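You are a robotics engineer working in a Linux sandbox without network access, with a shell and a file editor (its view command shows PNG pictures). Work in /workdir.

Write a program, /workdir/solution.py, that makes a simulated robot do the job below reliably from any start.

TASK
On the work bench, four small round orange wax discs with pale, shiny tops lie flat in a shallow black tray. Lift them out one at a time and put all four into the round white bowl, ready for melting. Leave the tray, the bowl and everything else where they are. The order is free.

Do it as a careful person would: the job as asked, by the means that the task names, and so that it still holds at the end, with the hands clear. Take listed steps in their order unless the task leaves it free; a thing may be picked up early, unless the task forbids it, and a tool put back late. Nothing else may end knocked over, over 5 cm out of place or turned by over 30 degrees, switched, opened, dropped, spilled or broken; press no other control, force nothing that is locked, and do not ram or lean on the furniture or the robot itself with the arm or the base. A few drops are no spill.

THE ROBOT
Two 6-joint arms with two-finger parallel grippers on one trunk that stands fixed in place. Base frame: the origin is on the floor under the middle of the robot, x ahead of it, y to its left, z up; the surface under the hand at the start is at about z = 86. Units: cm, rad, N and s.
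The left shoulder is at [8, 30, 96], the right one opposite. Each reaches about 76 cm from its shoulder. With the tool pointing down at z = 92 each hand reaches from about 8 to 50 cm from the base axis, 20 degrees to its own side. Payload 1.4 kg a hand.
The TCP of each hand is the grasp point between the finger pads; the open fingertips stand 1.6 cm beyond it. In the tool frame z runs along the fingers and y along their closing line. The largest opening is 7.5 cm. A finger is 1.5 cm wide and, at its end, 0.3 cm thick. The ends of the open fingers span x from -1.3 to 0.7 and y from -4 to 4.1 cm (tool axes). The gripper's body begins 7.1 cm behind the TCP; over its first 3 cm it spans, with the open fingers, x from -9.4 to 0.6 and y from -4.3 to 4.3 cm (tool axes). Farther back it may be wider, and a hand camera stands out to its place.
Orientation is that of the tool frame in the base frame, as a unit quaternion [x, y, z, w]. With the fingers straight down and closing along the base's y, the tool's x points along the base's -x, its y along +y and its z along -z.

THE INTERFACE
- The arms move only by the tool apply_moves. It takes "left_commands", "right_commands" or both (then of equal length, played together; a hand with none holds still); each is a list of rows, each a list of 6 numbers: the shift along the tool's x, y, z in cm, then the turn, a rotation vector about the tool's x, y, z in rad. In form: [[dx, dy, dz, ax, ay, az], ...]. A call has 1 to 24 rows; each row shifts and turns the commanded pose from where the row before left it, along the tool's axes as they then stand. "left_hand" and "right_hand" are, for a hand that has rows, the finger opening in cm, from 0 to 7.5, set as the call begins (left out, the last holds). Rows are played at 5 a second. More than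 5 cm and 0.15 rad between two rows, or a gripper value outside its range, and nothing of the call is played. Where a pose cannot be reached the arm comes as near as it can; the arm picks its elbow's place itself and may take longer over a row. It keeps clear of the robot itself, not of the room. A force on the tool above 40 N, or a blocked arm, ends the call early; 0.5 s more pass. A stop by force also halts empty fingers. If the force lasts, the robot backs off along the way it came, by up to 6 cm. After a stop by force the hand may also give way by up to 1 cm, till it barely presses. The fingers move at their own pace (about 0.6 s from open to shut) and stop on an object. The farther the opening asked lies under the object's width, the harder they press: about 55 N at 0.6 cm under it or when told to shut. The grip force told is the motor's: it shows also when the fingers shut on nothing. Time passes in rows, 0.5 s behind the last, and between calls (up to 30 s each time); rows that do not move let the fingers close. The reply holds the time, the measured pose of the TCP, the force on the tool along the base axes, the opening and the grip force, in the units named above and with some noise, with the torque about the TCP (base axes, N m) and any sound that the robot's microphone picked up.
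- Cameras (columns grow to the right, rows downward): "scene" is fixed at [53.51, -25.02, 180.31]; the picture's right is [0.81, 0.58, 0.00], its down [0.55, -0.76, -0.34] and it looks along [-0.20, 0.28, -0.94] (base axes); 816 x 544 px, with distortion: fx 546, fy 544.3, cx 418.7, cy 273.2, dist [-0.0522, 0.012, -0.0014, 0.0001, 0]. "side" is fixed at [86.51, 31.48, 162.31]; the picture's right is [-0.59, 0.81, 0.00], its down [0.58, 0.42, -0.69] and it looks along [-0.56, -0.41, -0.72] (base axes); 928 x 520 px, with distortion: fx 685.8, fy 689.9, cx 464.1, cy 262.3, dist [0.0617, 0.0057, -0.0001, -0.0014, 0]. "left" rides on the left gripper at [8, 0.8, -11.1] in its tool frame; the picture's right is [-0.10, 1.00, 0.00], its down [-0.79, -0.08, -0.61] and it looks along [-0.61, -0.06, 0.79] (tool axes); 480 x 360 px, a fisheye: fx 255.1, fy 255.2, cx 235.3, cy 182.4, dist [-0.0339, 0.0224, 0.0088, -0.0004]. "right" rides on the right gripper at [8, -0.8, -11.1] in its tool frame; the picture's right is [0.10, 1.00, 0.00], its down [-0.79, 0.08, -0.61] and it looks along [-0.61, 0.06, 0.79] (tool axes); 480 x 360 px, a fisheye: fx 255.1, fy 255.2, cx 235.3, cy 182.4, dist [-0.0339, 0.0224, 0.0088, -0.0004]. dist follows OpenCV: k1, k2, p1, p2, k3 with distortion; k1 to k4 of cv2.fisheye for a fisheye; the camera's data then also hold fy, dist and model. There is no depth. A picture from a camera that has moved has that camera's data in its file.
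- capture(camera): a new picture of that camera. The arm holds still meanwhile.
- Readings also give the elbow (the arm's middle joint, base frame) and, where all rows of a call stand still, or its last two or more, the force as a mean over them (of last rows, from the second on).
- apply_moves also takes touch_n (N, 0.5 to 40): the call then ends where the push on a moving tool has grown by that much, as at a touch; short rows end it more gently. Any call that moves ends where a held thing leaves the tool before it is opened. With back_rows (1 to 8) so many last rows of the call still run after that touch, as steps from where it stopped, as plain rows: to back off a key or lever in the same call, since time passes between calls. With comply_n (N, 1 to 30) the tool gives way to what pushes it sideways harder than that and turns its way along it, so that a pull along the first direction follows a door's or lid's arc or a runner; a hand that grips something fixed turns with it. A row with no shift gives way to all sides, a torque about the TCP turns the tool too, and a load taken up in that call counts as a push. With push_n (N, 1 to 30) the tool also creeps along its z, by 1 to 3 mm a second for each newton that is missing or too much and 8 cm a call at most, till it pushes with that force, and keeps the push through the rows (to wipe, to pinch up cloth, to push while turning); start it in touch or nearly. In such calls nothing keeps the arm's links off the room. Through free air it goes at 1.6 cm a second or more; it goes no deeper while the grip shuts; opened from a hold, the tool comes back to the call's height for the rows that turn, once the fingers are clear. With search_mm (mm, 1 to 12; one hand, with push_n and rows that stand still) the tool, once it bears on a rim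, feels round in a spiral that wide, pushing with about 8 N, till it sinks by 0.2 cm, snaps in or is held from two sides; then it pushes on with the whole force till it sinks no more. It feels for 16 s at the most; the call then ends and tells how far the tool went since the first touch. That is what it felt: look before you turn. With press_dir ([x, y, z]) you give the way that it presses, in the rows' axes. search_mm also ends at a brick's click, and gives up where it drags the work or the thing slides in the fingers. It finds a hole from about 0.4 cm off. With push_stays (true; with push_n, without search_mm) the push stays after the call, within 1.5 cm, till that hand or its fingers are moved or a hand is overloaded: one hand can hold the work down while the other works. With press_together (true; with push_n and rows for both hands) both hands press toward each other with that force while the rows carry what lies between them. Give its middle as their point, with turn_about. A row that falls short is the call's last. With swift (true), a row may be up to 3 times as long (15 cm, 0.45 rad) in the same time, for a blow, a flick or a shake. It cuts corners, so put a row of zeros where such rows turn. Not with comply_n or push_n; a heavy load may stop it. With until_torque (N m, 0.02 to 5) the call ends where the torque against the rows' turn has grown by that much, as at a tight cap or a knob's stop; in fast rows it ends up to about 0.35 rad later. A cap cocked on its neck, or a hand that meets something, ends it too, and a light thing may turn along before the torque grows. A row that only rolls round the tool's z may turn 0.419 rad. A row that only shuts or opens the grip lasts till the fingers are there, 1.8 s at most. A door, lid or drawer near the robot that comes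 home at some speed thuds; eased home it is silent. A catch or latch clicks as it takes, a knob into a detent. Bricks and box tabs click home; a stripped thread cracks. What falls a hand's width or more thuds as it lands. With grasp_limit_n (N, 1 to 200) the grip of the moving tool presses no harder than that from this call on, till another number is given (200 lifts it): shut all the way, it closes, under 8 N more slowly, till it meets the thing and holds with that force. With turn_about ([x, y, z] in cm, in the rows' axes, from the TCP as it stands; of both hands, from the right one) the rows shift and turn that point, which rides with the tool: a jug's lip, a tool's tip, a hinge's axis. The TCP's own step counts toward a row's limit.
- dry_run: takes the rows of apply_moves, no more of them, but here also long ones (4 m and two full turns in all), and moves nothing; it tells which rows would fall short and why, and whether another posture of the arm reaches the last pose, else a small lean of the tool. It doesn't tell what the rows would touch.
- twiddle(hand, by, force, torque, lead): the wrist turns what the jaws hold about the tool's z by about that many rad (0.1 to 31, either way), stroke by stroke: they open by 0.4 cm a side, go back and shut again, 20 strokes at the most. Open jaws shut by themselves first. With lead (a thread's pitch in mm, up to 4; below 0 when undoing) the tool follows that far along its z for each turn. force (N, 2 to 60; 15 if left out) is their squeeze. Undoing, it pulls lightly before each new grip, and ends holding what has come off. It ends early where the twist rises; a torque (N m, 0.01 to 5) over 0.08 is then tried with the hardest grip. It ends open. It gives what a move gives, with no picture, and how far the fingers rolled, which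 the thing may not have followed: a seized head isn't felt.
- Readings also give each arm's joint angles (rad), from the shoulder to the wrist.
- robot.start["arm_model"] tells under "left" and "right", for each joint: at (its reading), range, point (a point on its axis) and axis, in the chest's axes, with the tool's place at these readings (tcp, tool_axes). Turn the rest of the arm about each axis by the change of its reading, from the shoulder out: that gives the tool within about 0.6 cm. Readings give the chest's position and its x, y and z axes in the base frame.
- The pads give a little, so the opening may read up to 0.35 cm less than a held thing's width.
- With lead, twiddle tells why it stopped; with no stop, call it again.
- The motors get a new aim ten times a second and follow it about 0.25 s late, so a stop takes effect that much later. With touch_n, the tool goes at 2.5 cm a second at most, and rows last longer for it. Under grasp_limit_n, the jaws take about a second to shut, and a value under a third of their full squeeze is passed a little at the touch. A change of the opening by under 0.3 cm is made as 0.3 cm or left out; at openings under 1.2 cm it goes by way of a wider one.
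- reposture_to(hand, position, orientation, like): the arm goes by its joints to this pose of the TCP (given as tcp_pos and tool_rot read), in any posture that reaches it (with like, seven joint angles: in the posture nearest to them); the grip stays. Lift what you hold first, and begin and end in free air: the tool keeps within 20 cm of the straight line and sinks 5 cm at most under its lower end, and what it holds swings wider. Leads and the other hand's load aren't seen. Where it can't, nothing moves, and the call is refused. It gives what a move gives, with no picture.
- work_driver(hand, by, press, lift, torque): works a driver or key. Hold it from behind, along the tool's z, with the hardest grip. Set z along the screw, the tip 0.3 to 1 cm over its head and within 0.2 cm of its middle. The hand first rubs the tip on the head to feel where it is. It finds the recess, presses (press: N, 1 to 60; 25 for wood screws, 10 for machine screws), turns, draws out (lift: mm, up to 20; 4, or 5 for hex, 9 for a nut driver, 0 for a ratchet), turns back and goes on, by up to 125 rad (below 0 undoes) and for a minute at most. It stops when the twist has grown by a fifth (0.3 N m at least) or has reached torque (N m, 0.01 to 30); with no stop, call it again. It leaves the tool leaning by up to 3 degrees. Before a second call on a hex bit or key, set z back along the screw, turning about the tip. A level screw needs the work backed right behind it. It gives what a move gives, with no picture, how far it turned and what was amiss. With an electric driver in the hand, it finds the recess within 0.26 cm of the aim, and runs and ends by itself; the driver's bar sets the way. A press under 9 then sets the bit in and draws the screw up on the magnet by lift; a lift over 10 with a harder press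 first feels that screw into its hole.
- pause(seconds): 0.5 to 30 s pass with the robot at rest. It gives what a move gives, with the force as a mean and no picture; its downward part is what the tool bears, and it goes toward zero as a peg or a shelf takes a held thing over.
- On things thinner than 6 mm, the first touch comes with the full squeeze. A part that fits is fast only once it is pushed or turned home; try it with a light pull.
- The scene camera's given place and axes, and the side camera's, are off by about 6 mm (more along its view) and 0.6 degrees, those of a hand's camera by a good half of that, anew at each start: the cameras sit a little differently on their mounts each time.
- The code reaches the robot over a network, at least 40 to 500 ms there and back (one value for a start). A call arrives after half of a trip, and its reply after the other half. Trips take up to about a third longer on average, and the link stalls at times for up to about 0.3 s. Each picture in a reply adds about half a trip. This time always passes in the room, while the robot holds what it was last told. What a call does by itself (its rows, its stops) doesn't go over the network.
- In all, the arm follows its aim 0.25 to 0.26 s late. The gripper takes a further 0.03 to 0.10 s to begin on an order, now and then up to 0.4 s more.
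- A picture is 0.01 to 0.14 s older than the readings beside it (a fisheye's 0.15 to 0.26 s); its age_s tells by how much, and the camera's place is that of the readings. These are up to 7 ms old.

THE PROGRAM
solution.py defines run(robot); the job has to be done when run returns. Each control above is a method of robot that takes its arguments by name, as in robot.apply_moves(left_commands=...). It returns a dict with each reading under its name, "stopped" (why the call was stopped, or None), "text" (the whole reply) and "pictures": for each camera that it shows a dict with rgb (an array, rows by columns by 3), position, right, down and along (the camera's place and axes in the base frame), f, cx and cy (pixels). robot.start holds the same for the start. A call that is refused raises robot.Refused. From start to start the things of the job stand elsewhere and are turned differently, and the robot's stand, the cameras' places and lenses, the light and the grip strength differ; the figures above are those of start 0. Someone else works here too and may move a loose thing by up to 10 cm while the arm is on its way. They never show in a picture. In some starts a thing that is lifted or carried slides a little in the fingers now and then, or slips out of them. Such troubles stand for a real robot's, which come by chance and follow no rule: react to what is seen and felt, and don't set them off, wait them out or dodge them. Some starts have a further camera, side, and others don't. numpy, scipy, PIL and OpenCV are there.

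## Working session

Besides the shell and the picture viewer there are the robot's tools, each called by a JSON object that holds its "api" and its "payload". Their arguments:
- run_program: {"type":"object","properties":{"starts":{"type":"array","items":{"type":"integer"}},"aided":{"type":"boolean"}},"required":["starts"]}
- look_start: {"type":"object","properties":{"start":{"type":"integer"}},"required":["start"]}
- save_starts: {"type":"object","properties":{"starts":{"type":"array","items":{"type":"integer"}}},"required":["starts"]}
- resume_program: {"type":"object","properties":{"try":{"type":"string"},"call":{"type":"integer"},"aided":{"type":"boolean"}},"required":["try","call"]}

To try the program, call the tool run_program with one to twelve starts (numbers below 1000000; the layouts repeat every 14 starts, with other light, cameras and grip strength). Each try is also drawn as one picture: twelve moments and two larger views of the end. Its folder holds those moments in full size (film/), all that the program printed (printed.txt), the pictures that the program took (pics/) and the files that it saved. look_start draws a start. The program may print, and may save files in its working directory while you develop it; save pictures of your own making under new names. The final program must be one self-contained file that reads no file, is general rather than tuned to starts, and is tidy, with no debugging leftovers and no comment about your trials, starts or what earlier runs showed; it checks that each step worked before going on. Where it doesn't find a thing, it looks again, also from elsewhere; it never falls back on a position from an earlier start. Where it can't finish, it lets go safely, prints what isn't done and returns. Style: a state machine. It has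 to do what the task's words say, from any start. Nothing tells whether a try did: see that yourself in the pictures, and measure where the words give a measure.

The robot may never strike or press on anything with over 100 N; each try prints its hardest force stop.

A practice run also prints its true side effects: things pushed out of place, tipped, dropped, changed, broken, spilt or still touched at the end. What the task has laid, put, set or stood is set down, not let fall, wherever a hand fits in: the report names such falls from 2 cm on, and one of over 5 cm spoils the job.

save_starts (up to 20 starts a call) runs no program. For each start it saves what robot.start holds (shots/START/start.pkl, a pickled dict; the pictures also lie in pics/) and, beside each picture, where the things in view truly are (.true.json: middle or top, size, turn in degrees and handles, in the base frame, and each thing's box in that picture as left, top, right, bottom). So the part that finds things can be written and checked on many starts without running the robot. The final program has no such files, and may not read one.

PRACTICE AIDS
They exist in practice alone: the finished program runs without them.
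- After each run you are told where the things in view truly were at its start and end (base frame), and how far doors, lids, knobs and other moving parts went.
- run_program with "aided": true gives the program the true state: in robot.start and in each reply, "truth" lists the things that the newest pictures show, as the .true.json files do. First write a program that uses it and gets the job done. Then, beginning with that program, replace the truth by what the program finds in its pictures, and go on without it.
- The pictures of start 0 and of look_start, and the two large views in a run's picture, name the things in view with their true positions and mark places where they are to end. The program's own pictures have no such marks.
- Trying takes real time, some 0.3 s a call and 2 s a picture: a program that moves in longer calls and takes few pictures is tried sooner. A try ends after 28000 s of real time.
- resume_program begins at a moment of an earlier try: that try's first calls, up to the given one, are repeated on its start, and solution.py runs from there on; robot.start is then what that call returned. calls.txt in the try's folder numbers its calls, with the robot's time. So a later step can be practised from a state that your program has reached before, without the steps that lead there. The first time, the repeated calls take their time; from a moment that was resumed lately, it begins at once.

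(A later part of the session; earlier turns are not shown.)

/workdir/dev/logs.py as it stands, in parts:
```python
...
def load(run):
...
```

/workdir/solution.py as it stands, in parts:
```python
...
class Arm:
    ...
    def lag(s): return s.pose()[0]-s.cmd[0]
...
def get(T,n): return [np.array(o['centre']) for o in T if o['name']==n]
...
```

View /workdir/dev/m0.png

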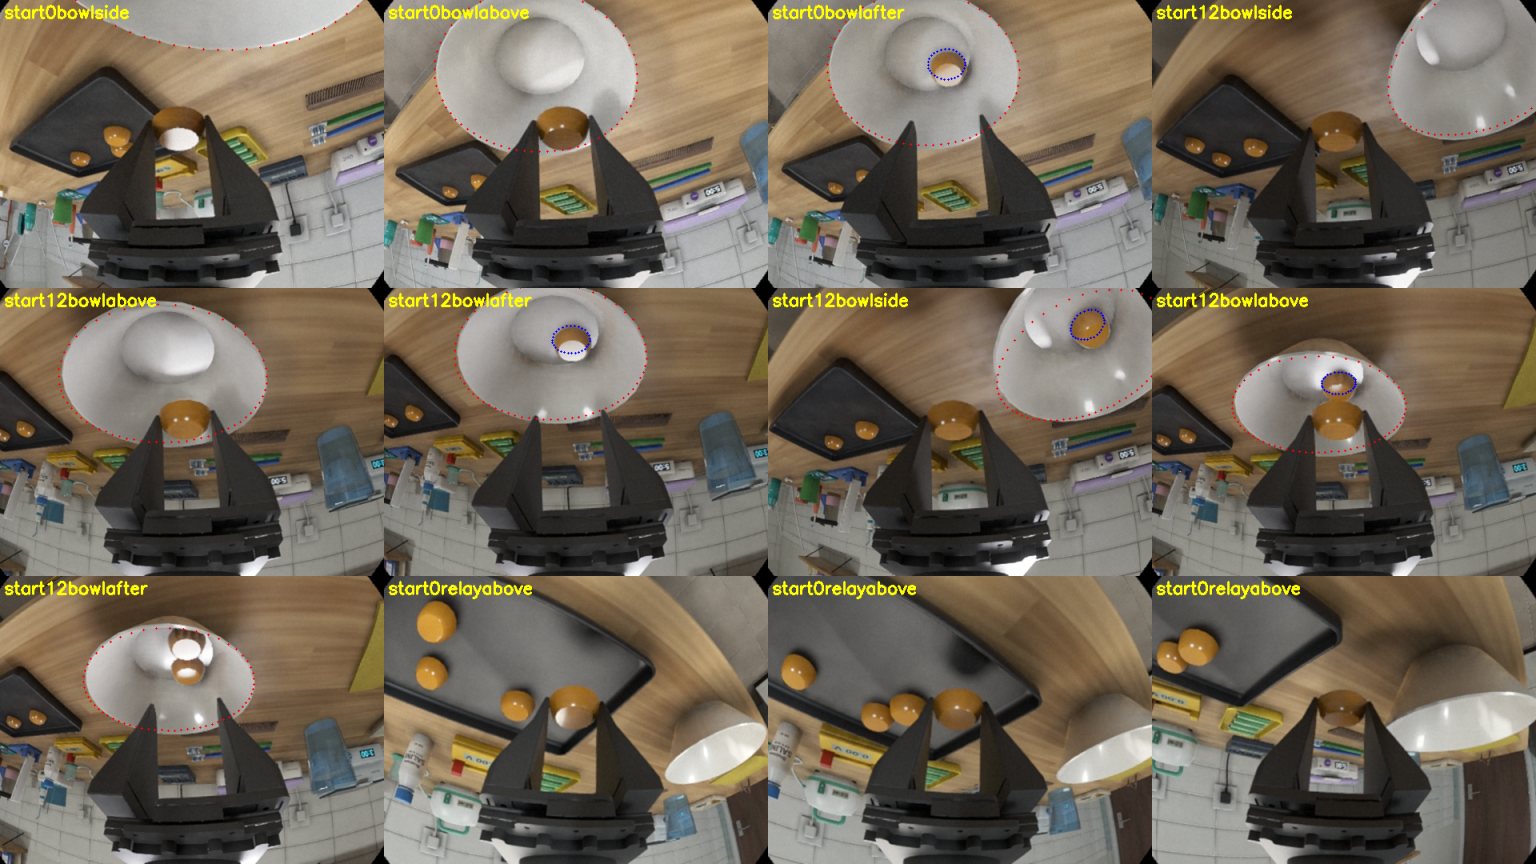

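```bash
cd /workdir/dev; mkdir -p old; cp p_vision.py p_fit.py old/
cat > a_vision.py <<'E'
"""Lift four wax discs out of the black tray, one at a time, and set them into the white bowl.

The fixed camera gives the layout, the hand cameras guide the last centimetres. A disc that is
too far for the arm at the bowl is first moved within its reach by the other arm.
Lengths are in cm. A disc's place is the middle of its foot, the bowl's the middle of its rim.
"""
import cv2
import numpy as np
from scipy.ndimage import map_coordinates
from scipy.optimize import least_squares
from scipy.spatial.transform import Rotation

UP = np.array([0.0, 0.0, 1.0])

# The things
DISC_COUNT = 4
DISC_PROFILE = np.array([(1.87, 0.2), (1.81, 0.54), (1.70, 0.88), (1.52, 1.21), (1.31, 1.55)])  # radius, height
BENCH_Z = 86.0
FLOOR_Z = BENCH_Z + 0.4  # inside the tray and the bowl
TRAY_HALF = np.array([13.5, 8.5])
TRAY_WALL = 1.0
TRAY_RIM_Z = BENCH_Z + 2.0
BOWL_RADIUS = 7.5
BOWL_FLOOR_RADIUS = 4.35
BOWL_RIM_Z = BENCH_Z + 6.1

# The robot; points are in the tool frame
UPPER_ARM, FOREARM, WRIST_LINK = 26.4, 25.2, 7.37
WRIST_BEND = np.radians(100)
WRIST = np.array([-4.3, 0.0, -16.7])
TIP = np.array([0.6, 0.0, 1.6])  # between the fingertips' lowest corners
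FINGER_EDGE = np.array([  # a finger's outline in the hand camera, y counted from the pad
    (-0.7, 0.09, 1.6), (-0.5, 0.06, 1.6), (-0.27, 0.04, 1.6), (-0.1, 0.03, 1.6), (0.1, 0.03, 1.6),
    (0.25, 0.03, 1.6), (0.4, 0.04, 1.6), (0.55, 0.1, 1.6), (0.6, 0.2, 1.6), (0.6, 0.3, 1.53),
    (0.6, 0.36, 1.27), (0.6, 0.41, 1.06), (0.6, 0.46, 0.85), (0.6, 0.52, 0.6), (0.6, 0.58, 0.33),
    (0.6, 0.63, 0.05), (0.6, 0.67, -0.25)])

# The handling
LEAST_TILT = 8  # degrees that the fingers lean away from the shoulder
EASY_TILT = 29
GRIP_OPENING = 5.4
GRIP_FORCE = 15
SURE_WIDTH = 3.5  # a narrower grip sits on the disc's slope and squeezes it out
RELEASE_OPENING = 4.5
LOW_CARRY = 3.2
TRAVEL_Z = BOWL_RIM_Z + 3.5
MOST_ATTEMPTS = 30


# ---------------------------------------------------------------- geometry

def unit(v):
    return v / (np.linalg.norm(v, axis=-1, keepdims=True) + 1e-9)


def gap(a, b):
    """Distance as seen from above."""
    return np.linalg.norm(a[..., :2] - b[..., :2], axis=-1)


def at_height(point, z):
    return np.array([point[0], point[1], z])


def ramp(x, low, high):
    return np.clip((x - low) / (high - low), 0.0, 1.0)


def ring(radius, z, count):
    a = np.linspace(0, 2 * np.pi, count, endpoint=False)
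    return np.stack([radius * np.cos(a), radius * np.sin(a), np.full(count, z)], axis=1)


def grid(centre, half, step, z):
    hx, hy = np.broadcast_to(half, 2)
    x, y = np.meshgrid(np.arange(-hx, hx + 1e-6, step), np.arange(-hy, hy + 1e-6, step), indexing="ij")
    return np.stack([centre[0] + x.ravel(), centre[1] + y.ravel(), np.full(x.size, z)], axis=1)


def tilt_of(rot):
    return np.degrees(np.arccos(np.clip(-rot[2, 2], -1, 1)))


def disc_body(count=36):
    return np.vstack([ring(radius, z, count) for radius, z in DISC_PROFILE])


def hand_body(opening):
    """Points on the underside of the fingers, the gripper and its camera, from the tip, in tool axes."""
    finger = [(x, y, 1.6) for x in (-0.8, -0.1, 0.6) for y in (0.0, 0.35)]
    finger += [(x, y, z) for x in (-1.3, 0.6) for y, z in ((0.0, 0.5), (0.55, 0.5), (0.9, -1.0), (1.7, -3.5))]
    fingers = [(x, side * (opening / 2 + y), z) for x, y, z in finger for side in (-1, 1)]
    gripper = [(x, y, -7.1) for x in (-9.4, -4.5, 0.6) for y in (-5.8, 5.8)]
    camera = [(x, y, -8.8) for x in (6.0, 8.0, 10.0) for y in (-2.5, 0.0, 2.5)]
    return np.array(fingers + gripper + camera) - TIP


# ---------------------------------------------------------------- seeing

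class View:
    """A picture with its camera, and how orange, white and glaring each pixel is."""

    def __init__(self, picture):
        self.rgb = np.asarray(picture["rgb"], np.float32)
        self.origin = np.array(picture["position"], float)
        self.axes = np.array([picture["right"], picture["down"], picture["along"]], float)
        self.focal = np.array([picture["f"], picture.get("fy", picture["f"])])
        self.centre = np.array([picture["cx"], picture["cy"]])
        self.dist = np.r_[picture.get("dist", []), np.zeros(5)]
        self.fisheye = picture.get("model") == "fisheye"
        self.smooth = cv2.GaussianBlur(self.rgb, (0, 0), 0.7)
        red, green, blue = np.moveaxis(np.log(self.smooth + 10), 2, 0)
        warmth = red - blue
        self.orange = np.clip(warmth, 0, 1.6)
        self.wood = np.median(warmth[warmth > np.percentile(warmth, 70)])
        self.white = np.minimum(blue, green) - np.clip(warmth, 0, 1)
        self.whitest = np.percentile(self.white, 99)
        self.glare = ramp(self.smooth.min(axis=2), 150, 200)

    def project(self, points):
        c = (points - self.origin) @ self.axes.T
        k = self.dist
        if self.fisheye:
            r = np.hypot(c[..., 0], c[..., 1]) + 1e-9
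            t = np.minimum(np.arctan2(r, c[..., 2]), 1.6)
            t = t * (1 + t**2 * (k[0] + t**2 * (k[1] + t**2 * (k[2] + t**2 * k[3]))))
            xy = c[..., :2] * (t / r)[..., None]
        else:
            depth = np.maximum(c[..., 2], 1.0)
            x, y = np.clip(c[..., 0] / depth, -1.3, 1.3), np.clip(c[..., 1] / depth, -1.3, 1.3)
            r2 = x * x + y * y
            s = 1 + r2 * (k[0] + r2 * (k[1] + r2 * k[4]))
            xy = np.stack([x * s + 2 * k[2] * x * y + k[3] * (r2 + 2 * x * x),
                           y * s + 2 * k[3] * x * y + k[2] * (r2 + 2 * y * y)], axis=-1)
        return xy * self.focal + self.centre

    def sees(self, uv, margin=3):
        size = np.array(self.rgb.shape[1::-1])
        return np.all((uv >= margin) & (uv < size - margin), axis=-1)

    def pixels_per_cm(self, point):
        return self.focal[0] / np.linalg.norm(point - self.origin)


def sample(image, uv):
    if image.ndim == 3:
        return np.stack([sample(image[..., c], uv) for c in range(3)], axis=-1)
    return map_coordinates(image, [uv[..., 1], uv[..., 0]], order=1, mode="nearest")


def peaks(points, score, least, apart, most):
    score, found = score.copy(), []
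    while len(found) < most and score.max() > least:
        k = score.argmax()
        found.append((points[k], score[k]))
        score[gap(points, points[k]) < apart] = -np.inf
    return found


def soften(miss, scale):
    return np.sign(miss) * scale * np.sqrt(np.log1p((miss / scale) ** 2))


def find_edges(view, inner, outer, uv, normals, reach):
    """Along each normal: the pixel where `inner` drops to `outer`, and how steep the drop is."""
    def line(steps):
        return uv[:, None] + steps[..., None] * normals[:, None]

    steps = np.arange(-reach, reach + 0.01, 0.5)
    drop = sample(inner, line(steps - 1.75)) - sample(outer, line(steps + 1.75))
    best = np.argmax(drop * (1 - 0.35 * (steps / reach) ** 2), axis=1)
    offset = steps[best]
    for _ in range(2):
        colour = sample(view.rgb, line(offset[:, None] + np.linspace(-2.5, 2.5, 11)))
        span = colour[:, 0] - colour[:, -1]
        share = np.einsum("nkc,nc->nk", colour - colour[:, -1:], span) / (np.sum(span**2, axis=1)[:, None] + 1)
        offset = offset + np.clip(0.5 * (np.clip(share, 0, 1).sum(axis=1) - 5.5), -1, 1)
    return uv + offset[:, None] * normals, drop[np.arange(len(uv)), best] * view.sees(uv)


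def outward_normals(uv, tangents):
    normals = unit(tangents[:, ::-1] * [1, -1])
    return normals * np.sign(np.sum(normals * (uv - uv.mean(axis=0))))


def silhouette(view, points, count):
    """Points spread evenly round the outline of a convex body, and their normals in the picture."""
    uv = view.project(points)
    order = cv2.convexHull(uv.astype(np.float32), returnPoints=False).ravel()
    after = np.roll(order, -1)
    edges = uv[after] - uv[order]
    ends = np.r_[0, np.cumsum(np.linalg.norm(edges, axis=1))]
    along = (np.arange(count) + 0.5) / count * ends[-1]
    k = np.searchsorted(ends, along) - 1
    share = ((along - ends[k]) / (ends[k + 1] - ends[k]))[:, None]
    return points[order[k]] * (1 - share) + points[after[k]] * share, outward_normals(uv[order[k]], edges[k])


def locate_fingers(view, tcp, rot, opening):
    """The shift of the hand camera, in tool axes, that puts the fingers where it sees them, and the fit's quality."""
    fingers = [tcp + ((FINGER_EDGE + [0, opening / 2, 0]) * [1, side, 1]) @ rot.T for side in (-1, 1)]
    normals = np.vstack([outward_normals(uv, np.gradient(uv, axis=0)) for uv in map(view.project, fingers)])
    points = np.vstack(fingers)
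    dark = -np.log(view.smooth.max(axis=2) + 20)
    shifts = np.mgrid[-1.4:1.41:0.1, -1.4:1.41:0.1, -1.6:1.61:0.4].reshape(3, -1).T @ view.axes
    uv = view.project(points - shifts[:, None])
    contrast = np.clip(sample(dark, uv - 1.5 * normals) - sample(dark, uv + 2 * normals), -0.2, 0.3)
    shift = shifts[contrast.mean(axis=1).argmax()]

    def miss(shift):
        return np.sum((view.project(points - shift) - found) * normals, axis=1)

    for reach in (3, 2, 1.5):
        found, drop = find_edges(view, dark, dark, view.project(points - shift), normals, reach)
        weight = ramp(drop, 0.06, 0.16)
        shift = least_squares(lambda s: np.r_[weight * miss(s), s], shift, loss="soft_l1", f_scale=0.5).x
    return rot.T @ shift, np.mean(weight * (abs(miss(shift)) < 0.8))


def spot_discs(view, places, most=8):
    """Places among those given where an orange patch of a disc's size stands out, with a score, best first."""
    middle = places + 0.8 * UP
    sight = unit(middle - view.origin)
    across = unit(np.cross(sight, UP))
    rise = abs(sight[:, 2:])
    upright = np.cross(across, sight) * np.minimum(1.87, 1.6 * rise + 0.7 * np.sqrt(1 - rise**2))
    uv = view.project(middle)
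    axes = np.stack([view.project(middle + 1.87 * across) - uv, view.project(middle + upright) - uv], axis=1)
    inside = uv[:, None] + np.vstack([ring(0.78, 0, 14), ring(0.4, 0, 6)])[:, :2] @ axes
    around = uv[:, None] + ring(1.3, 0, 16)[:, :2] @ axes
    orange = sample(view.orange, inside)
    glare = sample(view.glare, inside) * (1 - ramp(sample(view.glare, around).mean(axis=1), 0.1, 0.4))[:, None]
    wax = np.percentile(orange, 70, axis=1)[:, None]
    filled = np.maximum(np.minimum(orange, wax), glare * wax).mean(axis=1)
    outside = np.sort(sample(view.orange, around), axis=1)
    score = filled - outside[:, 4:13].mean(axis=1) * 0.8 - outside[:, 13:].mean(axis=1) * 0.2
    score *= view.sees(inside, 0).all(axis=1) & (wax[:, 0] > view.wood + 0.25)
    return peaks(places, score, 0.2, 2.8, most)


def fit_disc(view, place):
    """Fit a disc's outline. Gives its place, its axis and the share of the outline that was found."""
    def pose(x, points):
        return Rotation.from_rotvec(x[3:]).apply(points) + x[:3]

    def miss(x):
        return np.sum((view.project(pose(x, outline)) - found) * normals, axis=1)

    body, inner = disc_body(), np.maximum(view.orange, view.glare)
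    x = guess = np.r_[place, 0, 0, 0]
    freedom = np.array([1.5, 1.5, 1.5, 0.08, 0.08, 0.08])
    for reach in np.maximum(view.pixels_per_cm(place) * np.array([0.45, 0.3, 0.15, 0.1]), 1.5):
        points, normals = silhouette(view, pose(x, body), 56)
        outline = Rotation.from_rotvec(-x[3:]).apply(points - x[:3])
        found, drop = find_edges(view, inner, view.orange, view.project(points), normals, reach)
        weight = ramp(drop, 0.08, 0.25)
        x = least_squares(lambda x: np.r_[weight * soften(miss(x), reach / 3), (x - guess) / freedom], x).x
    return x[:3], Rotation.from_rotvec(x[3:]).apply(UP), np.mean(weight * (abs(miss(x)) < 1.0))


def fit_bowl(view, place):
    """Fit the bowl's rim. Gives its middle and the share of it that was found."""
    def rim(x):
        return view.project(Rotation.from_rotvec([x[3], x[4], 0]).apply(ring(BOWL_RADIUS - 0.04, 0, 72)) + x[:3])

    def miss(x):
        return np.sum((rim(x) - found) * normals, axis=1)

    x = guess = np.r_[place, 0, 0]
    scale = view.pixels_per_cm(place)
    freedom = np.array([3.0, 3.0, 1.5, 0.05, 0.05] if view.fisheye else [3.0, 3.0, 0.1, 0.003, 0.003])
    for reach in np.maximum(scale * np.array([0.9, 0.6, 0.3, 0.15, 0.1]), 1.5):
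        uv = rim(x)
        normals = outward_normals(uv, np.roll(uv, 1, axis=0) - np.roll(uv, -1, axis=0))
        found, drop = find_edges(view, view.white, view.white, uv, normals, reach)
        weight = ramp(drop, 0.08, 0.25)
        x = least_squares(lambda x: np.r_[weight * soften(miss(x), reach / 3), (x - guess) / freedom], x).x
    return x[:3], np.mean(weight * (abs(miss(x)) < max(1.2, 0.1 * scale)))


def find_bowl(view, places):
    """The white bowl, searched among the places given, or None."""
    inside, around = (view.project(places[:, None] + ring(BOWL_RADIUS + d, 0, 32)) for d in (-0.9, 0.9))
    white = sample(view.white, inside)
    contrast = np.clip(white - sample(view.white, around), -0.2, 0.5) * view.sees(around)
    score = np.mean(contrast * ramp(white, view.whitest - 1.0, view.whitest - 0.5), axis=1)
    fits = [fit_bowl(view, place) for place, _ in peaks(places, score, 0.08, 4.0, 3)]
    place, quality = max(fits, key=lambda fit: fit[1], default=(None, 0.0))
    dbg('bowl', place, quality)  #DBG
    return place if quality > 0.5 else None


def find_tray(view, places):
    """The black tray's middle and heading, searched among the places given, or None."""
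    a, b = np.linspace(-0.88, 0.88, 14), np.linspace(-0.82, 0.82, 9)
    outward = np.array([(0, s) for s in (-1, 1) for _ in a] + [(s, 0) for s in (-1, 1) for _ in b])
    rim = np.array([(t, s) for s in (-1, 1) for t in a] + [(s, t) for s in (-1, 1) for t in b]) * TRAY_HALF
    light = np.log(view.smooth[..., 0] + 20)

    def best(places, headings, width):
        results = []
        for heading in headings:
            turn = Rotation.from_euler("z", heading).as_matrix()[:, :2].T
            dark, bright = (sample(light, view.project(places[:, None] + (rim + w * outward) @ turn))
                            for w in (-0.4 * width, width))
            score = np.clip(bright - dark, -0.2, 0.7).mean(axis=1)
            results.append((places[score.argmax()], heading, score.max()))
        return max(results, key=lambda result: result[2])

    middle, heading, _ = best(places, np.radians(np.arange(0, 180, 6)), 1.4)
    middle, heading, score = best(grid(middle, 1.5, 0.25, middle[2]), heading + np.radians(np.arange(-6, 6.1, 1.5)), 0.7)
    dbg('tray', middle, np.degrees(heading), score)  #DBG
    return (middle, heading) if score > 0.3 else None
E
cat > b_plan.py <<'E'


# ---------------------------------------------------------------- the layout

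class Layout:
    """The bowl, the tray and the discs as one picture shows them."""

    def __init__(self, view):
        self.view = view
        middle, half = np.array([52.0, 0.0]), np.array([24.0, 50.0])
        self.bowl = find_bowl(view, grid(middle, half, 0.8, BOWL_RIM_Z))
        self.tray, self.inside, self.outside = None, [], []
        if self.bowl is None:
            return
        places = grid(middle, half, 0.5, FLOOR_Z)
        for place, score in spot_discs(view, places[gap(places, self.bowl) > BOWL_RADIUS - 1.5]):
            quality = fit_disc(view, place)[2]
            dbg('cand', place, score, quality)  #DBG
            if quality > 0.62 and score + quality > 1.1:
                self.outside.append(spot_discs(view, grid(place, 0.5, 0.125, FLOOR_Z), 1)[0][0])
        places = grid(self.bowl, BOWL_FLOOR_RADIUS, 0.2, FLOOR_Z)
        self.inside = [place for place, _ in spot_discs(view, places[gap(places, self.bowl) < BOWL_FLOOR_RADIUS])]
        if self.outside:
            self.tray = find_tray(view, grid(np.median(self.outside, axis=0), 16, 1.0, TRAY_RIM_Z - 0.3))
            self.outside = [at_height(disc, self.ground(disc)) for disc in self.outside]

    def beyond_tray(self, points):
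        """How far the points lie outside the tray's rim; negative inside it."""
        if self.tray is None:
            return np.full(points.shape[:-1], np.inf)
        middle, heading = self.tray
        along = (points - middle) @ Rotation.from_euler("z", heading).as_matrix()
        return np.max(abs(along[..., :2]) - TRAY_HALF, axis=-1)

    def ground(self, points):
        return np.where(self.beyond_tray(points) < 0, FLOOR_Z, BENCH_Z)

    def relief(self, points, margin, without=None):
        """The height of what lies under the points or within the margin of them."""
        beyond = self.beyond_tray(points)
        top = np.where((beyond > -TRAY_WALL - margin) & (beyond < margin), TRAY_RIM_Z, self.ground(points))
        r = gap(points, self.bowl)
        bowl = np.interp(r + margin, [BOWL_FLOOR_RADIUS, BOWL_RADIUS - 0.1], [FLOOR_Z, BOWL_RIM_Z])
        top = np.where(r < BOWL_RADIUS + margin, bowl, top)
        for disc in self.inside + self.outside:
            if disc is not without:
                height = np.interp(gap(points, disc) - margin, *DISC_PROFILE[::-1].T, right=-np.inf)
                top = np.maximum(top, disc[2] + height)
        return top

    def lowest(self, tips, body, margin, without=None):
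        """How low a body, given from the hand's tip, lets the tip come at these places."""
        return np.max(self.relief(tips[..., None, :] + body, margin, without) - body[:, 2], axis=-1)

    def is_bare_bench(self, place):
        uv = self.view.project(place + np.vstack([ring(r, 0, 16) for r in (1.5, 3.0, 4.5)]))
        inside_tray = self.beyond_tray(place + np.vstack([ring(r, 0, 16) for r in (1.5, 3.0, 4.5)])) < 1.0
        return bool(np.all(inside_tray | (abs(sample(self.view.orange, uv) - self.view.wood) < 0.25)))


def grip_tip(disc, rot):
    """Where the tip goes so that the pads meet the disc's foot at its widest."""
    ahead = unit(np.cross(rot[:, 1], UP))
    return disc - max(0.7 - 0.012 * tilt_of(rot), 0.2) * ahead


def plan_grip(arm, layout, place, margin=0.6, without=None):
    """How to turn the hand to straddle a disc at this place, and a cost that grows with tilt and crowding."""
    body = hand_body(GRIP_OPENING)
    options = []
    for swing in (0, 15, -15, 30, -30, 45, -45, 60, -60, 80, -80):
        rot = arm.attitude(place + 4 * UP, swing)
        blocked = layout.lowest(grip_tip(place, rot), body @ rot.T, margin, without) - place[2]
        options.append((tilt_of(rot) + 0.1 * abs(swing) + 25 * max(blocked, 0), swing))
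        if swing == 0 and blocked < 0.01:
            break
    return min(options)


def plan_relay(helper, placer, layout, disc):
    """A free place where the helper can set the disc down for the placer, with its cost and the hand's swing."""
    places = grid((disc + layout.bowl) / 2, [14, 18], 1.0, BENCH_Z)
    places[:, 2] = layout.ground(places)
    places = places[layout.relief(places, 3.0, disc) < places[:, 2] + 0.01]
    places = places[gap(places, layout.bowl) > BOWL_RADIUS + 6]
    on_bench = places[:, 2] < FLOOR_Z
    reach = np.maximum(gap(places, placer.pivot), gap(places, helper.pivot))
    order = np.argsort(np.maximum(reach, 42) + 3 * on_bench + 0.02 * gap(places, layout.bowl))
    options = []
    for k in order:
        if len(options) == 25:
            break
        if not on_bench[k] or layout.is_bare_bench(places[k]):
            (laying, swing), (taking, _) = (plan_grip(arm, layout, places[k], 1.0, disc) for arm in (helper, placer))
            options.append((max(laying, taking) + 6 * on_bench[k], swing, places[k]))
    return min(options, key=lambda option: option[0], default=(np.inf, 0, None))


def plan_in_bowl(layout, load, rot):
    """The tip's place, from the bowl's middle, at which the held disc gets lowest, out of the way of the next."""
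    body = np.vstack([hand_body(RELEASE_OPENING), load]) @ rot.T
    spots = grid(layout.bowl, 2.6, 0.2, 0.0)
    tips = spots - load.mean(axis=0) @ rot.T
    heights = layout.lowest(tips, body, 0.3)
    ahead = (spots - layout.bowl) @ unit(np.cross(rot[:, 1], UP))
    k = np.argmin(heights - 0.1 * gap(spots, layout.bowl) - 0.02 * ahead)
    return at_height(tips[k], heights[k]) - layout.bowl


# ---------------------------------------------------------------- the arms

class Setback(Exception):
    """A step didn't work out."""


class Arm:
    """One arm. Poses are those of its fingertips (TIP), with the hand's turn as its camera has shown it to be."""

    def __init__(self, robot, side):
        self.robot, self.side = robot, side
        joints = np.array(robot.start["arm_model"][side]["point"]) + robot.start["chest position"]
        self.pivot, self.shoulder = joints[:2]
        self.twist = np.eye(3)  # from the turn that the motors read to the true one
        self.camera_shift = None
        self.note(robot.start)
        self.aim = self.tcp, self.read_rot

    def note(self, reply):
        self.tcp = np.array(reply[f"{self.side}_tcp_pos"])
        self.read_rot = Rotation.from_quat(reply[f"{self.side}_tool_rot"]).as_matrix()
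        self.opening = reply[f"{self.side}_gripper_width"]

    @property
    def rot(self):
        return self.read_rot @ self.twist

    @property
    def tip(self):
        return self.tcp + self.rot @ TIP

    def attitude(self, tip, swing=0, least=LEAST_TILT):
        """The most upright turn of the hand with which the arm reaches this point."""
        out = tip - self.pivot
        tilts = np.radians(np.arange(least, 61))
        angles = np.stack([np.full(len(tilts), np.arctan2(out[1], out[0]) + np.radians(swing)), -tilts], axis=1)
        rots = Rotation.from_euler("ZY", angles).as_matrix() @ np.diag([-1.0, 1.0, -1.0])
        read = rots @ self.twist.T
        wrist = tip - rots @ TIP + read @ WRIST
        radial = unit((wrist - self.pivot) * [1, 1, 0])
        pitch = np.arctan2(read[:, 2, 2], np.sum(read[:, :, 2] * radial, axis=1))
        far = gap(wrist, self.pivot) - gap(self.shoulder, self.pivot) - WRIST_LINK * np.cos(pitch)
        high = wrist[:, 2] - self.shoulder[2] - WRIST_LINK * np.sin(pitch)
        span = np.hypot(far, high)
        sag = np.arccos(np.clip((span**2 + FOREARM**2 - UPPER_ARM**2) / (2 * span * FOREARM), -1, 1))
        reached = (span < UPPER_ARM + FOREARM - 0.7) & (np.arctan2(high, far) - sag - pitch < WRIST_BEND)
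        return rots[reached.argmax() if reached.any() else -1]

    def play(self, aims, pace=1.0, rest=1, opening=None, **options):
        """Lead the commanded pose through these poses of the TCP, at so many cm a row."""
        tcp, rot = self.aim
        rows = []
        for goal, goal_rot in aims:
            turn = Rotation.from_matrix(rot.T @ goal_rot).as_rotvec()
            count = int(max(1, np.ceil(np.linalg.norm(goal - tcp) / pace), np.ceil(np.linalg.norm(turn) / 0.08)))
            for _ in range(count):
                rows.append(np.r_[rot.T @ (goal - tcp) / count, turn / count].tolist())
                rot = rot @ Rotation.from_rotvec(turn / count).as_matrix()
            tcp = goal
        rows += [[0.0] * 6] * rest
        if opening is not None:
            options[f"{self.side}_hand"] = opening
        for k in range(0, len(rows), 24):
            reply = self.robot.apply_moves(**{f"{self.side}_commands": rows[k:k + 24]}, **options)
            self.note(reply)
            dbg('mv', self.side[0], reply['clock'], 'tip', self.tip, 'lag', self.tcp - tcp, 'tilt', tilt_of(self.rot), 'w', self.opening, reply[f'{self.side}_grasp_force'], reply['stopped'] or '')  #DBG
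            if reply["stopped"]:
                self.aim = self.tcp, self.read_rot
                raise Setback(reply["stopped"])
        self.aim = tcp, rot

    def go(self, poses, **options):
        """Pass through these poses (tip, turn), to within the joints' friction."""
        self.play([(tip - rot @ TIP, rot @ self.twist.T) for tip, rot in poses], **options)

    def nudge(self, tip, rot, **options):
        """A short move by just what is missing to this pose, which cancels the friction's lag."""
        tcp, aim_rot = self.aim
        self.play([(tcp + tip - rot @ TIP - self.tcp, aim_rot @ self.read_rot.T @ rot @ self.twist.T)], **options)

    def rise(self, height, **options):
        self.play([(self.aim[0] + height * UP, self.aim[1])], **options)

    def sink(self, z, beyond):
        """Sink in short steps till the hand is borne, at most `beyond` under z; then take the push off again."""
        step, push = 0.25, 0.0
        for _ in range(20):
            before = self.tip[2]
            if before < z - beyond:
                return
            self.rise(-step, rest=0)
            fall = before - self.tip[2]
            push = push + step - fall if fall < 0.7 * step else 0.0
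            if fall < 0.3 * step and (self.tip[2] < z + 0.2 or push > 1.5 * step):
                break
        self.rise(push + 0.15, rest=0)

    def view(self, picture=None):
        view = View(picture or self.robot.capture(camera=self.side)["pictures"][self.side])
        if self.camera_shift is None:
            shift, quality = locate_fingers(view, self.tcp, self.read_rot, self.opening)
            dbg('fingers', self.side, shift, quality)  #DBG
            if quality > 0.75:
                self.camera_shift = shift
        turn = self.rot @ self.read_rot.T
        view.origin = self.tcp + turn @ (view.origin - self.tcp)
        view.axes = view.axes @ turn.T
        if self.camera_shift is not None:
            view.origin += self.rot @ self.camera_shift
        return view

    def level(self, axis, point):
        """Take this axis, as just seen, to be upright; gives where a point seen with it then lies."""
        turn = Rotation.from_rotvec(np.cross(axis, UP)).as_matrix()
        self.twist = self.read_rot.T @ turn @ self.rot
        return self.tcp + turn @ (point - self.tcp)

    def park(self):
        """Straight up, then out of the fixed cameras' sight."""
        clear = at_height(self.tip, max(self.tip[2], TRAVEL_Z))
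        home = at_height(self.pivot + [24, 10 * np.sign(self.pivot[1]), 0], TRAVEL_Z + 2)
        if gap(clear, home) > 2:
            first = self.tip + 3 * UP * (self.tip[2] < TRAVEL_Z - 3)
            self.go([(first, self.rot), (clear, self.attitude(clear, least=min(tilt_of(self.rot), 45)))], pace=1.2, rest=0)
            self.go([(home, self.attitude(home, least=15))], pace=3.5)
E
cat > c_job.py <<'E'


# ---------------------------------------------------------------- the job

class Job:
    """A state machine: each state is a method that returns the next one."""

    def __init__(self, robot):
        self.robot = robot
        self.arms = [Arm(robot, side) for side in ("left", "right")]
        self.cameras = [name for name in ("scene", "side") if name in robot.start["pictures"]]
        self.attempts = self.delivered = 0
        self.layout = None
        self.arm, self.disc, self.swing, self.relay = self.arms[0], None, 0, None
        self.offset = np.zeros(3)  # from a place in the layout to where the working arm finds it
        self.load = None  # the held disc's foot, from the tip, in tool axes

    def run(self):
        state = self.prepare
        while state:
            dbg('STATE', state.__name__)  #DBG
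            try:
                state = state()
            except Setback as setback:
                print(f"{state.__name__}: {setback}")
                state = self.withdraw

    def fixed_view(self, camera):
        return View(self.robot.capture(camera=camera)["pictures"][camera])

    def prepare(self):
        for arm in self.arms:
            arm.view(self.robot.start["pictures"][arm.side])
            arm.park()
        return self.survey

    def survey(self):
        for camera in self.cameras:
            layout = Layout(self.fixed_view(camera))
            dbg('survey', camera, layout.bowl, 'out', np.array(layout.outside), 'in', np.array(layout.inside))  #DBG
            if layout.outside:
                self.layout = layout
                return self.choose if self.attempts < MOST_ATTEMPTS else None
        print("delivered", self.delivered, "attempts", self.attempts)
        return None

    def choose(self):
        layout = self.layout
        placer, helper = sorted(self.arms, key=lambda arm: gap(arm.pivot, layout.bowl))
        self.attempts += 1
        grips = [(*plan_grip(placer, layout, disc, without=disc), disc) for disc in layout.outside]
        cost, self.swing, self.disc = min(grips, key=lambda grip: grip[0])
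        self.arm, self.relay = placer, None
        if cost > EASY_TILT:
            fetch_cost, swing = plan_grip(helper, layout, self.disc, without=self.disc)
            relay_cost, relay_swing, place = plan_relay(helper, placer, layout, self.disc)
            dbg('relay', cost, fetch_cost, relay_cost, place)  #DBG
            if max(fetch_cost, relay_cost) < cost - 4:
                self.arm, self.swing, self.relay = helper, swing, (place, relay_swing)
        dbg('choose', self.arm.side, self.disc, cost, self.swing, self.relay)  #DBG
        return self.approach

    def sight_disc(self, expected, within):
        arm = self.arm
        view = arm.view()
        spots = spot_discs(view, grid(expected, within + 1, 0.25, expected[2]))
        if spots:
            disc, axis, quality = fit_disc(view, min((spot for spot, _ in spots), key=lambda spot: gap(spot, expected)))
            dbg('disc', disc, 'd', disc - expected, 'axis', np.degrees(axis[:2]), 'q', quality)  #DBG
            if quality > 0.7 and axis[2] > np.cos(np.radians(9)):
                disc = arm.level(axis, disc)
            if quality > 0.5 and gap(disc, expected) < within:
                return disc
        raise Setback("the disc is not where it was")

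    def grip_attitude(self, disc):
        least = LEAST_TILT
        if self.relay:
            place, swing = self.relay
            least = max(least, tilt_of(self.arm.attitude(place + 4 * UP, swing)) - 4)
        return self.arm.attitude(disc + 4 * UP, self.swing, least)

    def approach(self):
        arm, disc = self.arm, self.disc
        above, hover = at_height(disc, TRAVEL_Z), disc + 4.5 * UP
        arm.go([(above, arm.attitude(above, self.swing))], pace=3.5, rest=0, opening=GRIP_OPENING)
        arm.go([(hover, self.grip_attitude(disc))], rest=2)
        disc = self.sight_disc(disc, 3.5)
        rot = self.grip_attitude(disc)
        for height in (2.0, 0.7):
            arm.nudge(grip_tip(disc, rot) + height * UP, rot, pace=0.7, rest=2)
            disc = self.sight_disc(disc, 1.2)
        self.offset = disc - self.disc
        arm.nudge(grip_tip(disc, rot) + 0.25 * UP, rot, pace=0.4)
        return self.grip

    def grip(self):
        arm, disc = self.arm, self.disc + self.offset
        arm.sink(disc[2], 0.4)
        dbg('down', arm.tip - grip_tip(disc, arm.rot))  #DBG
        arm.play([], rest=12, opening=0.0, grasp_limit_n=GRIP_FORCE)
        dbg('GRIP', arm.side, 'tilt', tilt_of(arm.rot), 'rel', (disc - arm.tip) @ np.array([unit(np.cross(arm.rot[:, 1], UP)), arm.rot[:, 1], UP]).T, 'roll', np.degrees(arm.rot[2, 1]), 'w', arm.opening)  #DBG
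        if arm.opening < SURE_WIDTH:
            raise Setback("no sure grip")
        self.load = (at_height(disc - arm.tip, 0) + ring(DISC_PROFILE[0, 0], 0.1, 16)) @ arm.rot
        self.load[:, 1] -= self.load[:, 1].mean()
        return self.lay_at_relay if self.relay else self.carry_to_bowl

    def lay_at_relay(self):
        arm = self.arm
        place, swing = self.relay
        place = place + self.offset
        rot = arm.attitude(place + 4 * UP, swing, max(LEAST_TILT, tilt_of(arm.rot) - 4))
        tip = at_height(place - rot @ self.load.mean(axis=0), place[2])
        lift = (LOW_CARRY + 1) * UP
        arm.go([(arm.tip + lift, arm.rot)], pace=0.8, rest=0)
        arm.go([(tip + lift, rot)], pace=2.0, rest=0)
        arm.go([(tip + 1.5 * UP, rot)], pace=0.8)
        arm.nudge(tip + 0.5 * UP, rot, pace=0.5)
        arm.sink(tip[2], 0.6)
        dbg('down', arm.tip - tip)  #DBG
        return self.withdraw

    def carry_to_bowl(self):
        arm = self.arm
        bowl = find_bowl(self.fixed_view(self.cameras[0]), grid(self.layout.bowl, 12, 0.8, BOWL_RIM_Z))
        self.bowl = (self.layout.bowl if bowl is None else bowl) + self.offset
        lifted = arm.tip + (LOW_CARRY + 1) * UP
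        above = self.bowl + 2.5 * UP
        least = min(tilt_of(arm.rot), 16)
        arm.go([(lifted, arm.rot)], pace=0.8, rest=0)
        away = unit((lifted - above) * [1, 1, 0])
        far = gap(lifted, above)
        beside = at_height(above + min(far, 15) * away, lifted[2])
        risen = above + min(far, 13) * away
        arm.go([(p, arm.attitude(p, least=least)) for p in (beside, risen, above)], pace=2.0, rest=2)
        return self.lay_in_bowl

    def lay_in_bowl(self):
        arm = self.arm
        least = min(tilt_of(arm.rot), 16)
        for _ in range(3):
            bowl = find_bowl(arm.view(), grid(self.bowl, 12, 0.8, self.bowl[2]))
            if bowl is None:
                raise Setback("the bowl is not where it was")
            moved, self.bowl = gap(bowl, self.bowl), bowl
            if moved < 2.5:
                break
            arm.go([(bowl + 2.5 * UP, arm.attitude(bowl + 2.5 * UP, least=least))], pace=2.0, rest=2)
        rot = arm.attitude(bowl - 3 * UP + 2 * unit((bowl - arm.pivot) * [1, 1, 0]), least=least)
        tip = bowl + plan_in_bowl(self.layout, self.load, rot)
        dbg('spot', tip - bowl + [0, 0, 5.7])  #DBG
        arm.go([(tip + 2.3 * UP, rot)], pace=1.0)
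        arm.nudge(tip + 0.9 * UP, rot, pace=0.5)
        arm.sink(tip[2], -0.3)
        dbg('down', arm.tip - tip)  #DBG
        self.delivered += 1
        return self.withdraw

    def withdraw(self):
        arm = self.arm
        if arm.opening < RELEASE_OPENING - 0.2:
            arm.play([], rest=4, opening=RELEASE_OPENING)
        arm.park()
        return self.survey


def run(robot):
    Job(robot).run()
E
cat > z_dev.py <<'E'


_lines = []
def dbg(*a):
    f = lambda x: np.array2string(x, precision=2, suppress_small=True, max_line_width=999).replace('\n', '') if isinstance(x, np.ndarray) else ('%.2f' % x if isinstance(x, (float, np.floating)) else str(x))
    _lines.append(' '.join(map(f, a)))
    _log.append(('note', _lines[-1], {}))
_log = []
_run = run
def run(robot):
    import pickle, traceback
    def slim(r):
        r = dict(r); t = r.pop('text', '')
        for l in t.split('\n'):
            if 'sound' in l.lower() or 'heard' in l.lower() or 'thud' in l.lower(): dbg('SOUND', l)
        if 'truth' in r:
            r['truth'] = [o for o in r['truth'] if o['name'] in ('wax disc', 'washing bowl', 'makeup tray')]
            if r.get('pictures'):
                dbg('   truth', *[o['name'][:4] + str(o['centre']).replace(' ', '') + ('t%d' % o['tilt'] if o['tilt'] else '') + ('y%d' % o['yaw'] if o['name'][0] == 'm' else '') for o in sorted(r['truth'], key=lambda o: o['name'])])
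        r['pictures'] = {c: {**p, 'rgb': cv2.imencode('.png', p['rgb'])[1]} for c, p in r.get('pictures', {}).items()}
        return r
    def strip(r):
        return {k: v for k, v in r.items() if k != 'truth'}
    class P:
        start = strip(robot.start)
        Refused = robot.Refused
        def __getattr__(s, n):
            def f(**kw):
                r = getattr(robot, n)(**kw)
                _log.append((n, kw, slim(r)))
                return strip(r)
            return f
    _log.append(('start', {}, slim(robot.start)))
    try:
        _run(P())
    except Exception:
        print(traceback.format_exc())
    finally:
        pickle.dump(_log, open('log.pkl', 'wb'))
        open('trace.txt', 'w').write('\n'.join(_lines) + '\n')
E
cat > build.sh <<'E'
#!/bin/bash
cd /workdir/dev
if [ "$1" = final ]; then cat a_vision.py b_plan.py c_job.py | grep -v '#DBG' > ../solution.py
else cat a_vision.py b_plan.py c_job.py z_dev.py > ../solution.py; fi
cat a_vision.py b_plan.py c_job.py z_dev.py > sol.py
python3 -c "import ast;ast.parse(open('/workdir/solution.py').read())"
E
chmod +x build.sh; ./build.sh
cat > t_plan.py <<'E'
from sol import *
import sol,pickle,time,sys
np.set_printoptions(precision=2,suppress=True,linewidth=200)
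for s in range(14):
    st=pickle.load(open(f'../shots/{s}/start.pkl','rb'))
    class Rb: start=st
    j=Job(Rb()); t=time.time()
    j.layout=L=Layout(View(st['pictures']['scene'])); t1=time.time()-t
    out=[]
    while L.outside:
        t=time.time(); j.choose()
        if j.relay:
            c=plan_grip(j.arm,L,j.disc,without=j.disc)[0]
            out.append('R%d>(%.0f,%.0f,%s)s%d c%d'%(c,*(j.relay[0]-L.tray[0])[:2],'bench' if j.relay[0][2]<86.2 else 'tray',j.relay[1],plan_grip(j.arm,L,j.relay[0],without=j.disc)[0]))
            L.outside=[d for d in L.outside if d is not j.disc]+[j.relay[0]]
        else:
            out.append('L%d s%d'%(plan_grip(j.arm,L,j.disc,without=j.disc)[0],j.swing)); L.outside=[d for d in L.outside if d is not j.disc]
        if len(out)>10: break
    print(s,round(t1,1),out)
E
python3 t_plan.py
```

```text
0 1.7 ['R8>(-4,8,tray)s0 c8', 'L29 s0', 'R18>(-4,8,tray)s0 c8', 'L29 s0', 'R8>(-4,8,tray)s0 c8', 'L29 s0', 'R14>(-4,8,tray)s15 c8', 'L28 s0']
1 1.2 ['R12>(-9,17,bench)s30 c17', 'L9 s0', 'R23>(-9,17,bench)s30 c18', 'L9 s0', 'R8>(-9,17,bench)s30 c18', 'L9 s0', 'R17>(-9,17,bench)s30 c18', 'L9 s0']
2 1.7 ['R17>(-10,20,bench)s0 c17', 'L15 s0', 'R13>(-10,20,bench)s0 c17', 'L15 s0', 'R29>(-10,20,bench)s0 c17', 'L15 s0', 'R25>(-10,20,bench)s0 c17', 'L15 s0']
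3 1.1 ['L23 s0', 'R16>(-4,8,tray)s0 c9', 'L16 s0', 'R8>(-16,10,bench)s0 c8', 'L8 s0', 'R9>(-3,8,tray)s15 c9', 'L17 s0']
4 1.0 ['L21 s0', 'R15>(-4,8,tray)s-15 c8', 'L17 s15', 'R8>(-4,8,tray)s-15 c8', 'L17 s15', 'R9>(-4,8,tray)s-15 c8', 'L17 s15']
5 1.2 ['L14 s0', 'L25 s0', 'R7>(-4,6,tray)s0 c14', 'L14 s0', 'R14>(-4,6,tray)s0 c14', 'L14 s0']
6 1.2 ['R10>(-3,8,tray)s0 c12', 'L25 s0', 'R21>(-3,8,tray)s0 c12', 'L25 s0', 'R8>(-3,8,tray)s0 c12', 'L25 s0', 'R15>(-3,8,tray)s0 c12', 'L26 s0']
7 1.4 ['L28 s0', 'R23>(-14,11,bench)s0 c8', 'L8 s0', 'R8>(-17,14,bench)s0 c7', 'L7 s0', 'R14>(-14,11,bench)s0 c8', 'L8 s0']
8 1.1 ['R14>(-15,11,bench)s0 c7', 'L8 s0', 'R24>(-12,12,bench)s-15 c9', 'L9 s15', 'R8>(-14,9,bench)s0 c7', 'L7 s0', 'R18>(-12,12,bench)s-15 c9', 'L9 s15']
9 1.0 ['L23 s0', 'R14>(-9,18,bench)s0 c8', 'L8 s0', 'R8>(-9,18,bench)s0 c9', 'L8 s0', 'R8>(-9,18,bench)s0 c9', 'L8 s0']
10 0.9 ['L8 s0', 'L17 s0', 'L23 s0', 'R7>(-3,8,tray)s0 c8', 'L7 s0']
11 0.9 ['L23 s0', 'R17>(-10,17,bench)s15 c10', 'L8 s0', 'R8>(-10,18,bench)s0 c11', 'L8 s0', 'R9>(-10,18,bench)s0 c11', 'L8 s0']
12 0.8 ['R21>(-12,17,bench)s0 c18', 'L8 s0', 'R34>(-12,17,bench)s0 c18', 'L8 s0', 'R14>(-11,19,bench)s0 c23', 'L8 s0', 'R26>(-11,19,bench)s0 c23', 'L8 s0']
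13 0.8 ['L8 s0', 'L16 s0', 'L21 s0', 'R8>(-3,7,tray)s0 c7', 'L7 s0']
```

```bash
cd /workdir/dev; python3 - <<'E'
s=open('b_plan.py').read()
a=s.index('    def is_bare_bench'); b=s.index('def grip_tip')
s=s[:a]+'''    def is_bare_bench(self, place):
        """Whether there is only wood, tray or bowl round this place: no other thing and no edge."""
        points = place + np.vstack([ring(radius, 0, 24) for radius in (1.5, 3.0, 5.0, 7.0)])
        wooden = abs(sample(self.view.orange, self.view.project(points)) - self.view.wood) < 0.25
        return np.all(wooden | (self.beyond_tray(points) < 1.5) | (gap(points, self.bowl) < BOWL_RADIUS + 3))


'''+s[b:]
a=s.index('def plan_relay'); b=s.index('def plan_in_bowl')
s=s[:a]+'''def plan_relay(helper, placer, layout, disc):
    """A free place where the helper can set the disc down for the placer: (cost, the helper's swing, place).

    It is in the tray if that is within easy reach, else on the bare bench."""
    places = grid((disc + layout.bowl) / 2, [14, 18], 0.5, BENCH_Z)
    places[:, 2] = layout.ground(places)
    places = places[layout.relief(places, 3.0, disc) < places[:, 2] + 0.01]
    places = places[gap(places, layout.bowl) > BOWL_RADIUS + 6]
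    reach = np.maximum(gap(places, placer.pivot), gap(places, helper.pivot))
    places = places[np.argsort(np.maximum(reach, 47) + 0.02 * gap(places, (disc + layout.bowl) / 2))]
    in_tray = iter(places[places[:, 2] > BENCH_Z])
    on_bench = filter(layout.is_bare_bench, places[places[:, 2] == BENCH_Z])
    best = (np.inf, 0, None)
    for candidates in (in_tray, on_bench):
        for place in islice(candidates, 40):
            (laying, swing), (taking, _) = (plan_grip(arm, layout, place, 1.0, disc) for arm in (helper, placer))
            best = min(best, (max(laying, taking), swing, place), key=lambda option: option[0])
        if best[0] <= EASY_TILT + 2:
            break
    return best


'''+s[b:]
open('b_plan.py','w').write(s)
s=open('a_vision.py').read()
s=s.replace('import cv2\n','from itertools import islice\n\nimport cv2\n')
open('a_vision.py','w').write(s)
E
./build.sh; time python3 t_plan.py
```

```text
0 1.3 ['R8>(-4,8,tray)s0 c8', 'L29 s0', 'R18>(-4,8,tray)s0 c8', 'L29 s0', 'R8>(-4,8,tray)s0 c8', 'L29 s0', 'R14>(-4,8,tray)s15 c8', 'L28 s0']
1 1.5 ['R12>(-3,8,tray)s15 c14', 'L28 s0', 'R23>(-3,8,tray)s15 c14', 'L29 s0', 'R8>(-3,8,tray)s15 c14', 'L29 s0', 'R17>(-3,8,tray)s15 c14', 'L29 s0']
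2 1.0 ['R17>(-8,19,bench)s0 c21', 'L21 s0', 'R13>(-8,19,bench)s0 c21', 'L21 s0', 'R29>(-8,19,bench)s0 c21', 'L21 s0', 'R25>(-8,19,bench)s0 c21', 'L21 s0']
3 1.1 ['L23 s0', 'R16>(-4,8,tray)s0 c9', 'L16 s0', 'R8>(-3,8,tray)s15 c9', 'L17 s0', 'R9>(-3,8,tray)s15 c9', 'L17 s0']
4 1.0 ['L21 s0', 'R15>(-3,8,tray)s0 c7', 'L17 s0', 'R8>(-4,8,tray)s0 c7', 'L15 s0', 'R9>(-4,8,tray)s0 c7', 'L15 s0']
5 1.2 ['L14 s0', 'L25 s0', 'R7>(-4,6,tray)s0 c14', 'L14 s0', 'R14>(-4,6,tray)s0 c14', 'L14 s0']
6 1.2 ['R10>(-3,8,tray)s0 c12', 'L25 s0', 'R21>(-3,8,tray)s0 c12', 'L25 s0', 'R8>(-3,8,tray)s0 c12', 'L25 s0', 'R15>(-3,8,tray)s0 c12', 'L26 s0']
7 1.2 ['L28 s0', 'R23>(-3,8,tray)s0 c14', 'L22 s0', 'R8>(-3,8,tray)s0 c14', 'L23 s0', 'R14>(-3,8,tray)s0 c14', 'L22 s0']
8 1.0 ['R14>(-3,8,tray)s0 c15', 'L25 s0', 'R24>(-3,8,tray)s0 c15', 'L24 s0', 'R8>(-3,8,tray)s0 c16', 'L25 s0', 'R18>(-3,8,tray)s0 c15', 'L25 s0']
9 1.0 ['L23 s0', 'R14>(-3,8,tray)s0 c7', 'L17 s0', 'R8>(-3,8,tray)s15 c8', 'L17 s0', 'R8>(-3,8,tray)s15 c7', 'L17 s0']
10 1.0 ['L8 s0', 'L17 s0', 'L23 s0', 'R7>(-3,7,tray)s0 c7', 'L7 s0']
11 1.0 ['L23 s0', 'R17>(-4,8,tray)s15 c9', 'L17 s0', 'R8>(-3,8,tray)s15 c8', 'L17 s0', 'R9>(-3,8,tray)s15 c8', 'L17 s0']
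12 0.9 ['R21>(-9,18,bench)s0 c24', 'L10 s0', 'R34>(-9,18,bench)s0 c24', 'L10 s0', 'R14>(-9,18,bench)s0 c24', 'L10 s0', 'R26>(-9,18,bench)s0 c24', 'L10 s0']
13 0.8 ['L8 s0', 'L16 s0', 'L21 s0', 'R8>(-3,7,tray)s0 c7', 'L7 s0']
real	0m27.329s
user	0m25.023s
sys	0m0.356s
```

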